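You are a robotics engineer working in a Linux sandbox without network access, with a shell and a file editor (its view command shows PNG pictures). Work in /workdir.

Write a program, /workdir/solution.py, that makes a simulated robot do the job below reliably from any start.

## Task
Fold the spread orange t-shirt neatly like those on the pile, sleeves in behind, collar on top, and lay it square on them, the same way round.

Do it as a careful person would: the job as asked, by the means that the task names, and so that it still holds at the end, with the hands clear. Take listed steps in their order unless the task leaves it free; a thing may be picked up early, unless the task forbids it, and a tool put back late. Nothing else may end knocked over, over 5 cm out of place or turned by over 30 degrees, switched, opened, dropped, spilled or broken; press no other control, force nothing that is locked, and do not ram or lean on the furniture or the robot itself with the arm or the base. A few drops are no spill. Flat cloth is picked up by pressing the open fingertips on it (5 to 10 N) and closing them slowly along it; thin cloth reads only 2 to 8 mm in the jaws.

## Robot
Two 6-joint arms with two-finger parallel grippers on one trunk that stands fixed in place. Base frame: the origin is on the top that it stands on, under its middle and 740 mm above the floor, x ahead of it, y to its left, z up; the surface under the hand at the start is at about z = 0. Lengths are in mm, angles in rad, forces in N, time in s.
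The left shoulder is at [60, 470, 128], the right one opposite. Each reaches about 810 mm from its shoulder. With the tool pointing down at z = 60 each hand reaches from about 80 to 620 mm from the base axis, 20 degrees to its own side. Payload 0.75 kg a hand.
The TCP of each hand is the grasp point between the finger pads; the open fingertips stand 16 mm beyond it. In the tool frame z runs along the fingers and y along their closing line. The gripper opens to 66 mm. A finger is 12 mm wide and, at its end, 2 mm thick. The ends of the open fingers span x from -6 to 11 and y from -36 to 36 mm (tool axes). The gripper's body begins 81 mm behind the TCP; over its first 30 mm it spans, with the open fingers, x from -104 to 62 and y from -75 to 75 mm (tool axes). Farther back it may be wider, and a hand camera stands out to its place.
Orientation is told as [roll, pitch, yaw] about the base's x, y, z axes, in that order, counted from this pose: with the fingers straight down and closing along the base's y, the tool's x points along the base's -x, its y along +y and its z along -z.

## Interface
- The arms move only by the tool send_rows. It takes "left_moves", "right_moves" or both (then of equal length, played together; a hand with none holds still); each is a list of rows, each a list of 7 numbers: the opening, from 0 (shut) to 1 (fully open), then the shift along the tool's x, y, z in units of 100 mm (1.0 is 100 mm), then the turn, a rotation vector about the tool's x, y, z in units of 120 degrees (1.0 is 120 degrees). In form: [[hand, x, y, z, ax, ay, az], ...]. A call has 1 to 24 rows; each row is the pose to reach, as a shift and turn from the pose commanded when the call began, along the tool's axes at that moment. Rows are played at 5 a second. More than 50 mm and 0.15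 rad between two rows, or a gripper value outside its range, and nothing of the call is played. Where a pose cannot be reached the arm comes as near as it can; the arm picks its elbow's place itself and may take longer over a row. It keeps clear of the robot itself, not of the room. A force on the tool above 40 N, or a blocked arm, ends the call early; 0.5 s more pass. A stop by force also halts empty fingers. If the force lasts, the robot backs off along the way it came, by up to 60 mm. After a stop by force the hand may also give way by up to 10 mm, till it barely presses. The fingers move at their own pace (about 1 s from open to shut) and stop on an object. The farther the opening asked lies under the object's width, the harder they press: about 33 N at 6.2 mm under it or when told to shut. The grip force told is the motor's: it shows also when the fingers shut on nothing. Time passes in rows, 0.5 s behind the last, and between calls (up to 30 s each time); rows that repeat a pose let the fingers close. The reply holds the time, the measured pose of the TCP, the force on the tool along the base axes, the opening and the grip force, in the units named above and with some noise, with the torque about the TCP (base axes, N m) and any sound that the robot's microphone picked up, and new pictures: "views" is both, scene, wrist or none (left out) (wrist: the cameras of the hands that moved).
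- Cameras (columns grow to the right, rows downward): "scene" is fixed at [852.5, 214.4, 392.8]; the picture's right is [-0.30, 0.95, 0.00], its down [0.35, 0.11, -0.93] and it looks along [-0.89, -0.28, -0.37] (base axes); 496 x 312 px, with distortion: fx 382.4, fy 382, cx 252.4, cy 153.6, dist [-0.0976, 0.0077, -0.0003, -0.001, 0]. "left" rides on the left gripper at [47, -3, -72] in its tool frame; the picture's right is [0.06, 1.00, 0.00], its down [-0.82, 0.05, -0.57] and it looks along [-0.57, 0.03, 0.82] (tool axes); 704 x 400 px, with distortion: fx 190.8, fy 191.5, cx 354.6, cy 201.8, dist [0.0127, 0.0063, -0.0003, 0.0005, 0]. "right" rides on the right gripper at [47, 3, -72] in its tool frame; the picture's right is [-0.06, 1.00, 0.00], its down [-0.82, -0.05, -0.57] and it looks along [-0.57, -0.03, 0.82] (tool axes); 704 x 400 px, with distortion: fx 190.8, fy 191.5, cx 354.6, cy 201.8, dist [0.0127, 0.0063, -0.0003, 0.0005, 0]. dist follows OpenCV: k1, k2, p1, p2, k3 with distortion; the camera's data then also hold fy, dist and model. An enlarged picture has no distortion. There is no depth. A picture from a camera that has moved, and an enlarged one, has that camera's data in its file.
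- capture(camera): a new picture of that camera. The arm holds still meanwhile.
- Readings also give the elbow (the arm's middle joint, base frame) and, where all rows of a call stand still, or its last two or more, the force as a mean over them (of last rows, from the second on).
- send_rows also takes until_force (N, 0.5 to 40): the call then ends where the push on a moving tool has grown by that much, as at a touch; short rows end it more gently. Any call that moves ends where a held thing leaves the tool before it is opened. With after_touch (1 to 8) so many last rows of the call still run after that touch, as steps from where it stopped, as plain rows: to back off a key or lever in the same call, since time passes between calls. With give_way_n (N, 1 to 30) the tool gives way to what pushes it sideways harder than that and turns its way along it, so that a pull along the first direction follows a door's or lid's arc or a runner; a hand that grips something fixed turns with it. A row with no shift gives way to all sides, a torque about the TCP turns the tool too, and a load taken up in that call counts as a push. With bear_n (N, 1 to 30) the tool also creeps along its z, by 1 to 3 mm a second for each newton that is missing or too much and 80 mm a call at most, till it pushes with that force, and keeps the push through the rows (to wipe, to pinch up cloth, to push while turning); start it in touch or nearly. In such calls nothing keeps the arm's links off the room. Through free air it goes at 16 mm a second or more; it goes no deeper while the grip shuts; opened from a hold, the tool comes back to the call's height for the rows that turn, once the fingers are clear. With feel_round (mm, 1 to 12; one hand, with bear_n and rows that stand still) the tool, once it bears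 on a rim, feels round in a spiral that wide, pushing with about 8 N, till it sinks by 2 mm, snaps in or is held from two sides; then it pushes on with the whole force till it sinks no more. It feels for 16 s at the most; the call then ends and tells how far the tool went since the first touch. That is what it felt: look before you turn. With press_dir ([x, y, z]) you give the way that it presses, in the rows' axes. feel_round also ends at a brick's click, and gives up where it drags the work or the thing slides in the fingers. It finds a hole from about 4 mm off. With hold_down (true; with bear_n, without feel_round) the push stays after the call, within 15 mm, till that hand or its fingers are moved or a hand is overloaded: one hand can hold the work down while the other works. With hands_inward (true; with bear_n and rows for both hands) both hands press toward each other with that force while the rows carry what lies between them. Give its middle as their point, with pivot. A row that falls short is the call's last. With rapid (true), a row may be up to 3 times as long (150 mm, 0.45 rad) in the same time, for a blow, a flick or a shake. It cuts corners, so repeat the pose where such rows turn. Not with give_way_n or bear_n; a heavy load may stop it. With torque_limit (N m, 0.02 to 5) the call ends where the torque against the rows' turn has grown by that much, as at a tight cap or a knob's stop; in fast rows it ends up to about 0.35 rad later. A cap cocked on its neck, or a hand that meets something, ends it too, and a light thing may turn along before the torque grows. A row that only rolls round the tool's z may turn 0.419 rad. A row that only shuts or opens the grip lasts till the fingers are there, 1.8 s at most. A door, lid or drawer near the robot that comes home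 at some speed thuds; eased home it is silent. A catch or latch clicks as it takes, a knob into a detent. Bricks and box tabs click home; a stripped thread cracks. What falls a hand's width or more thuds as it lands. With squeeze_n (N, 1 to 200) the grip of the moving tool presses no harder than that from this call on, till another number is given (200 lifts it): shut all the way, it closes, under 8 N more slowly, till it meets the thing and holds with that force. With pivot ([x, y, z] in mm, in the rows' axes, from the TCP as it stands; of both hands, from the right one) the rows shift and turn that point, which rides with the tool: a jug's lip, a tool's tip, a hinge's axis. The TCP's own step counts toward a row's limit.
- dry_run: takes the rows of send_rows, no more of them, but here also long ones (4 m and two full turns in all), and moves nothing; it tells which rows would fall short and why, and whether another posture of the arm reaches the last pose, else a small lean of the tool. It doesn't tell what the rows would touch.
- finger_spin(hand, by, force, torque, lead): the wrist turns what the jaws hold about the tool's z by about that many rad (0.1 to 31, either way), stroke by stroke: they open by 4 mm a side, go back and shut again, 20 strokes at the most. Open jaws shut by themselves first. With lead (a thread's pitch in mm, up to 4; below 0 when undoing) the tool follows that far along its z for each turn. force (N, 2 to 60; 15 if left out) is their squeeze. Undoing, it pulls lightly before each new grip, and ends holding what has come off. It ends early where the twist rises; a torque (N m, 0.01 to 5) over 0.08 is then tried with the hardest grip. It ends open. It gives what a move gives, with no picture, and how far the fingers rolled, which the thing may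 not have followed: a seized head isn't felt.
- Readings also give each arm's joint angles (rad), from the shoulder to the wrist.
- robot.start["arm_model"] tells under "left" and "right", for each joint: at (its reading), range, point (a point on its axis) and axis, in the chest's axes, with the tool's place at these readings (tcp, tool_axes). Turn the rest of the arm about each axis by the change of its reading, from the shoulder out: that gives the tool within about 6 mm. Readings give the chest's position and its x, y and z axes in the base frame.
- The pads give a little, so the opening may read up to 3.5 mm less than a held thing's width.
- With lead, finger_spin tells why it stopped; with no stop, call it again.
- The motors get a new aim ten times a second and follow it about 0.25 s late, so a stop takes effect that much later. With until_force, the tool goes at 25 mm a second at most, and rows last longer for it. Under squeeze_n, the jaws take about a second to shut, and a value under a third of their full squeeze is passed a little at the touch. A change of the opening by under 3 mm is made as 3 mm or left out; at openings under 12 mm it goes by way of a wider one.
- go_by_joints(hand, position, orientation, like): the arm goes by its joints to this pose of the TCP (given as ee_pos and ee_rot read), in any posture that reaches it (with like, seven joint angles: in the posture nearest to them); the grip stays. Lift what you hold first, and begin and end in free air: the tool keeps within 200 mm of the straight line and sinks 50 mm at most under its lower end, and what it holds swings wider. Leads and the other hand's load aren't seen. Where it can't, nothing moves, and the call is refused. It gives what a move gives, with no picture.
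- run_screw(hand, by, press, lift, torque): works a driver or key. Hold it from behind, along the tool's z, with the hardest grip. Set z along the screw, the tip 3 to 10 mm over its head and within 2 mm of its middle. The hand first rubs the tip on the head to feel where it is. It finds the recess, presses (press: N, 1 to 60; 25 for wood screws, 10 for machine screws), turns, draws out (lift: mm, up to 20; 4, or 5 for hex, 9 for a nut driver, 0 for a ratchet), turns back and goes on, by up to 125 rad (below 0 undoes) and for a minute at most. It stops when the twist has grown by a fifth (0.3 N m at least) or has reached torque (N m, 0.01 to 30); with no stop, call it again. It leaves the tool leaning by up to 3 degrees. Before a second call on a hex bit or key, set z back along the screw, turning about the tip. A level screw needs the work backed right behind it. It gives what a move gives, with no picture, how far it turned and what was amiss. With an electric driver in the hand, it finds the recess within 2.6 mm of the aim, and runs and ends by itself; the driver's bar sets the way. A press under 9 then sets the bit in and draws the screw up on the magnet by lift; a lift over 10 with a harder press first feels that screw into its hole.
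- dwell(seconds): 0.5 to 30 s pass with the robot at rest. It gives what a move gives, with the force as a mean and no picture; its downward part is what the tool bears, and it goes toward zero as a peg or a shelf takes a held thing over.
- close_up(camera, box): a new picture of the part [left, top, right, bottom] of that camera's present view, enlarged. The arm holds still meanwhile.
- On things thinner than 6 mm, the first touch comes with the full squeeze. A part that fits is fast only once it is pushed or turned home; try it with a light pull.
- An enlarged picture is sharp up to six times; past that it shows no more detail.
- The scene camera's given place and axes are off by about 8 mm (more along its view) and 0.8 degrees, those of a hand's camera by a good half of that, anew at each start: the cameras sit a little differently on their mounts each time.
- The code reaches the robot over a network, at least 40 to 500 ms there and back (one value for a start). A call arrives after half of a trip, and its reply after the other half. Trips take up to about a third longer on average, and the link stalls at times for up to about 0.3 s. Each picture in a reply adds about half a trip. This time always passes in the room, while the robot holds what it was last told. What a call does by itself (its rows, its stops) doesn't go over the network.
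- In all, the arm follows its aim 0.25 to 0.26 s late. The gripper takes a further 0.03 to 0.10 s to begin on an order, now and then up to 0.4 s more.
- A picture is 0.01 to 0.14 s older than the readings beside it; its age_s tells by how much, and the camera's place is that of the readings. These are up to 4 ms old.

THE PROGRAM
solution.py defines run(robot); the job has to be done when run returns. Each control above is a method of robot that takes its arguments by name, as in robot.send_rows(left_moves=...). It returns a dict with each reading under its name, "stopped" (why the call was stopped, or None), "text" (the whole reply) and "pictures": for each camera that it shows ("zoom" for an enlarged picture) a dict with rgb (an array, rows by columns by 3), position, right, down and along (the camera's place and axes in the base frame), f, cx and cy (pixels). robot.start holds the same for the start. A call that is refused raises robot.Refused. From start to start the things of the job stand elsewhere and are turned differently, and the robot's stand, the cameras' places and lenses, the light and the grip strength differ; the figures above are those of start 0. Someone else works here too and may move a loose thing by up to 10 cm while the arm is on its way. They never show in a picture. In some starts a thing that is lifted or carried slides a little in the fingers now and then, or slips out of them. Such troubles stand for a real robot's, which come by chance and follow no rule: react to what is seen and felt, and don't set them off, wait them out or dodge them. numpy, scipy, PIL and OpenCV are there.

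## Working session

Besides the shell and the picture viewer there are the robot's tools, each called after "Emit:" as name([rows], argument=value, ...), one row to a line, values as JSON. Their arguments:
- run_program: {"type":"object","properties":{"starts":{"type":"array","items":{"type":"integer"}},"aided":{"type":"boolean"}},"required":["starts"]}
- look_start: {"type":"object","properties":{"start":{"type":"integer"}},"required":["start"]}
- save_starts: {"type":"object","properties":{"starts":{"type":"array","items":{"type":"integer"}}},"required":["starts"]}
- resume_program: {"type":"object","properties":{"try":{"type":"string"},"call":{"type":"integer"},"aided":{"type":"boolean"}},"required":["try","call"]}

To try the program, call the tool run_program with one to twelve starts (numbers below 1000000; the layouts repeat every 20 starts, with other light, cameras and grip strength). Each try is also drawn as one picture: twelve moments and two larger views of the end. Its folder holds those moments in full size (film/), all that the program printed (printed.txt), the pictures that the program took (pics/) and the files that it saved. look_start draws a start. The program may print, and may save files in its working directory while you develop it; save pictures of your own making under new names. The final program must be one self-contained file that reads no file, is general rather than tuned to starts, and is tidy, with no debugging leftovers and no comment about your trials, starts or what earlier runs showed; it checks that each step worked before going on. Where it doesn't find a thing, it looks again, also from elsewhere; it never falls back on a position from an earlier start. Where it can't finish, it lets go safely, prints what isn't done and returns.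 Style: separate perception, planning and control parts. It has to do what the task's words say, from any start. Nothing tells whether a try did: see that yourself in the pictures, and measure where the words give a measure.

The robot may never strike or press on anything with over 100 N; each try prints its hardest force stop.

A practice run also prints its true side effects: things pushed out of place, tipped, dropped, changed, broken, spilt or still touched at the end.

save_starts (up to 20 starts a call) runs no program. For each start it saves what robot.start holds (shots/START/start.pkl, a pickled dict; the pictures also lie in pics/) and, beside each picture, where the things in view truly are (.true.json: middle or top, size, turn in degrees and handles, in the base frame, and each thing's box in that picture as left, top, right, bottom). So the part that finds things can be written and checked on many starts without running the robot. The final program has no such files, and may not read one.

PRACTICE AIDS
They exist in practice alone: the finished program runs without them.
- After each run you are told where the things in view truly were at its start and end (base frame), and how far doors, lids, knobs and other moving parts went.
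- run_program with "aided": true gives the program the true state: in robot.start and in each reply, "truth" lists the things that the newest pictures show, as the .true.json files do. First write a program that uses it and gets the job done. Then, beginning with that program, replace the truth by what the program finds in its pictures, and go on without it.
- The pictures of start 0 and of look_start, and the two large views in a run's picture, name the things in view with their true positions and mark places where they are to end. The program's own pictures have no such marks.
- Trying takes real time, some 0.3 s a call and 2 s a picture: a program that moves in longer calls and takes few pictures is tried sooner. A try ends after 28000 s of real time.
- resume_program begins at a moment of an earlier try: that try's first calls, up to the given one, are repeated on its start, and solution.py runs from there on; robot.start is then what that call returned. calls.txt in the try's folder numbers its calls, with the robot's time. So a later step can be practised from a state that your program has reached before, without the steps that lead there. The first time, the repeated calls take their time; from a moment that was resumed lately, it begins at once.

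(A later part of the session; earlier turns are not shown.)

View /tmp/b.png

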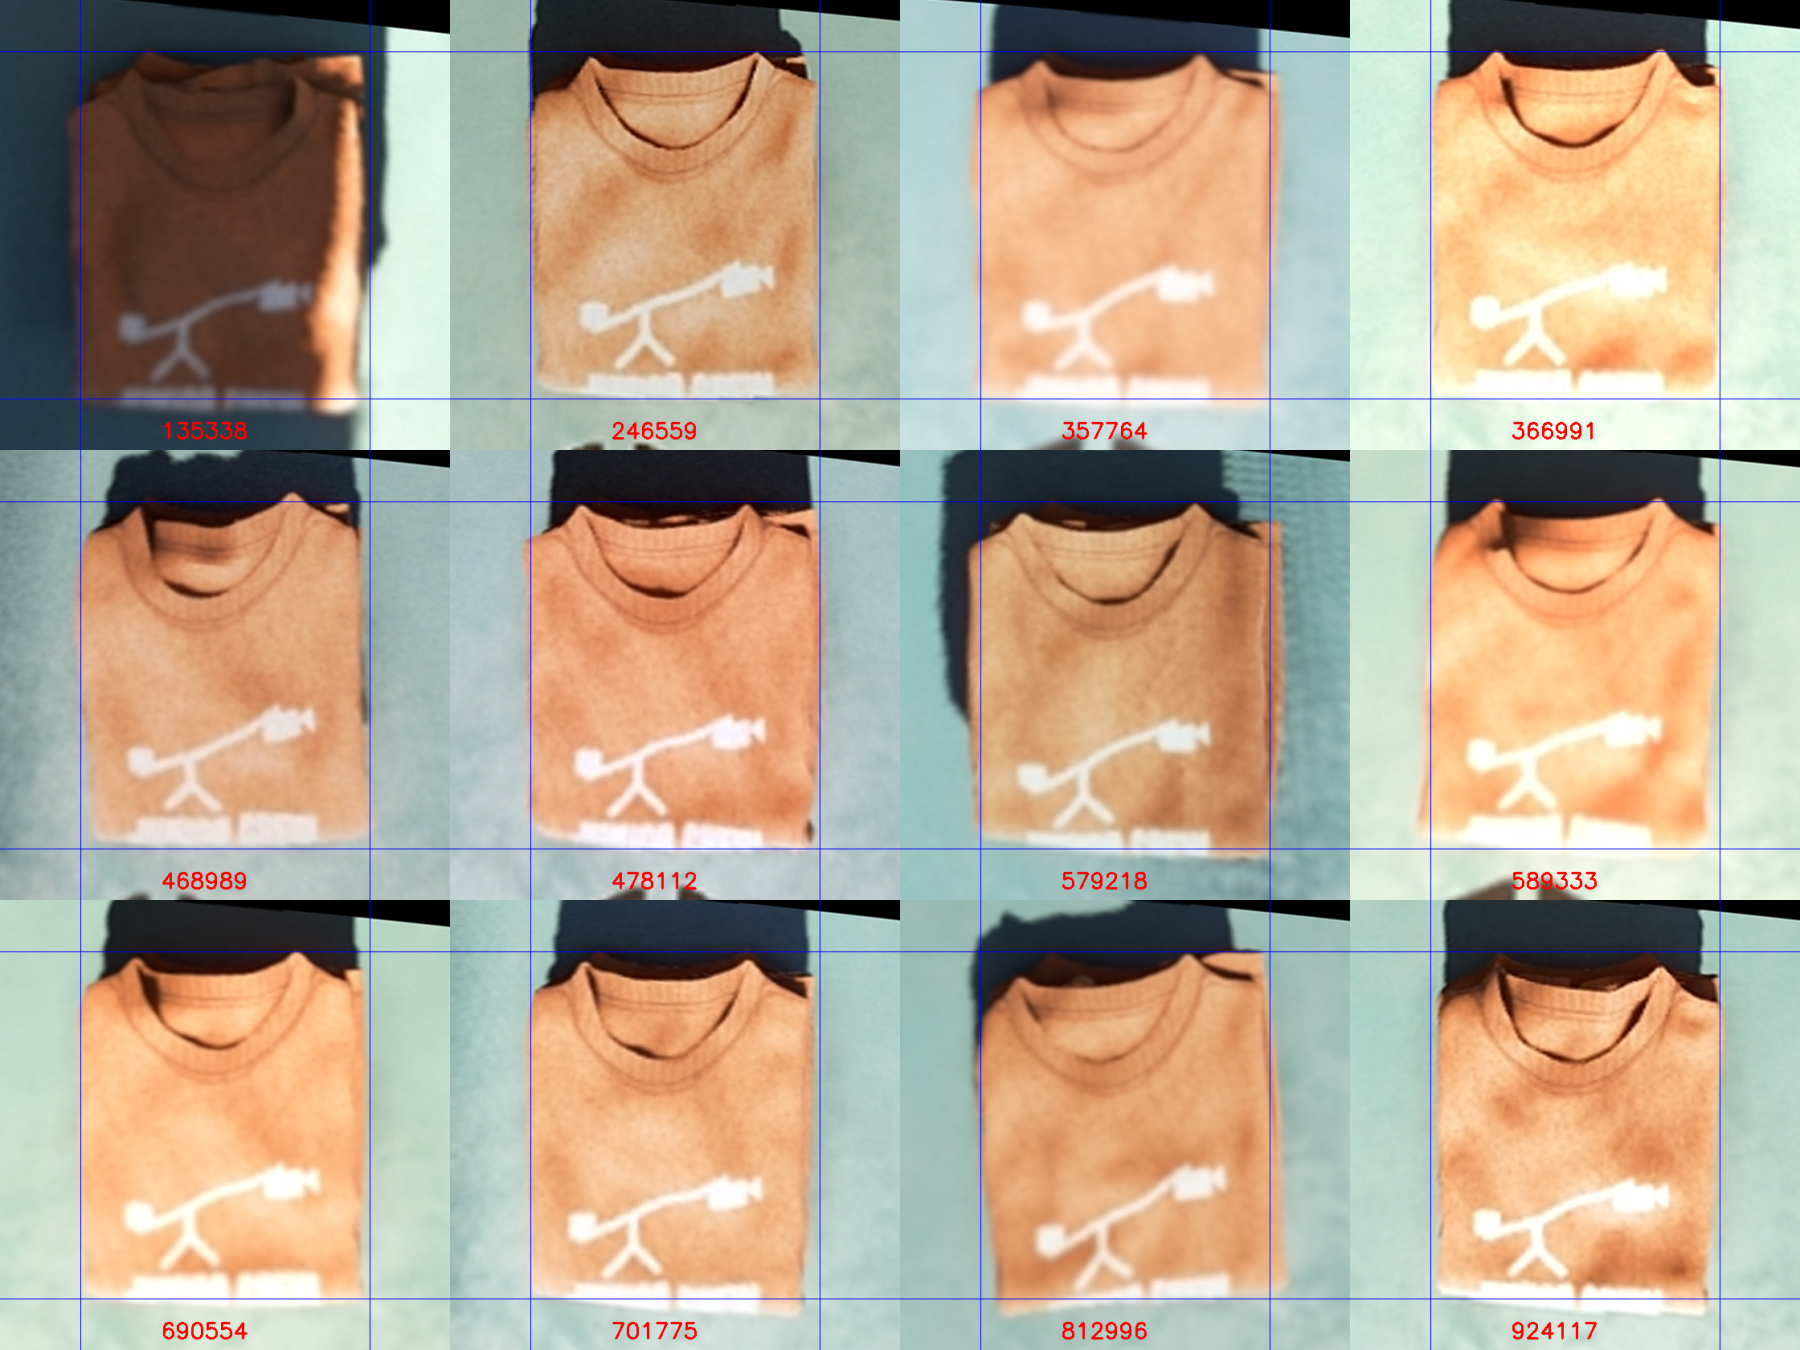

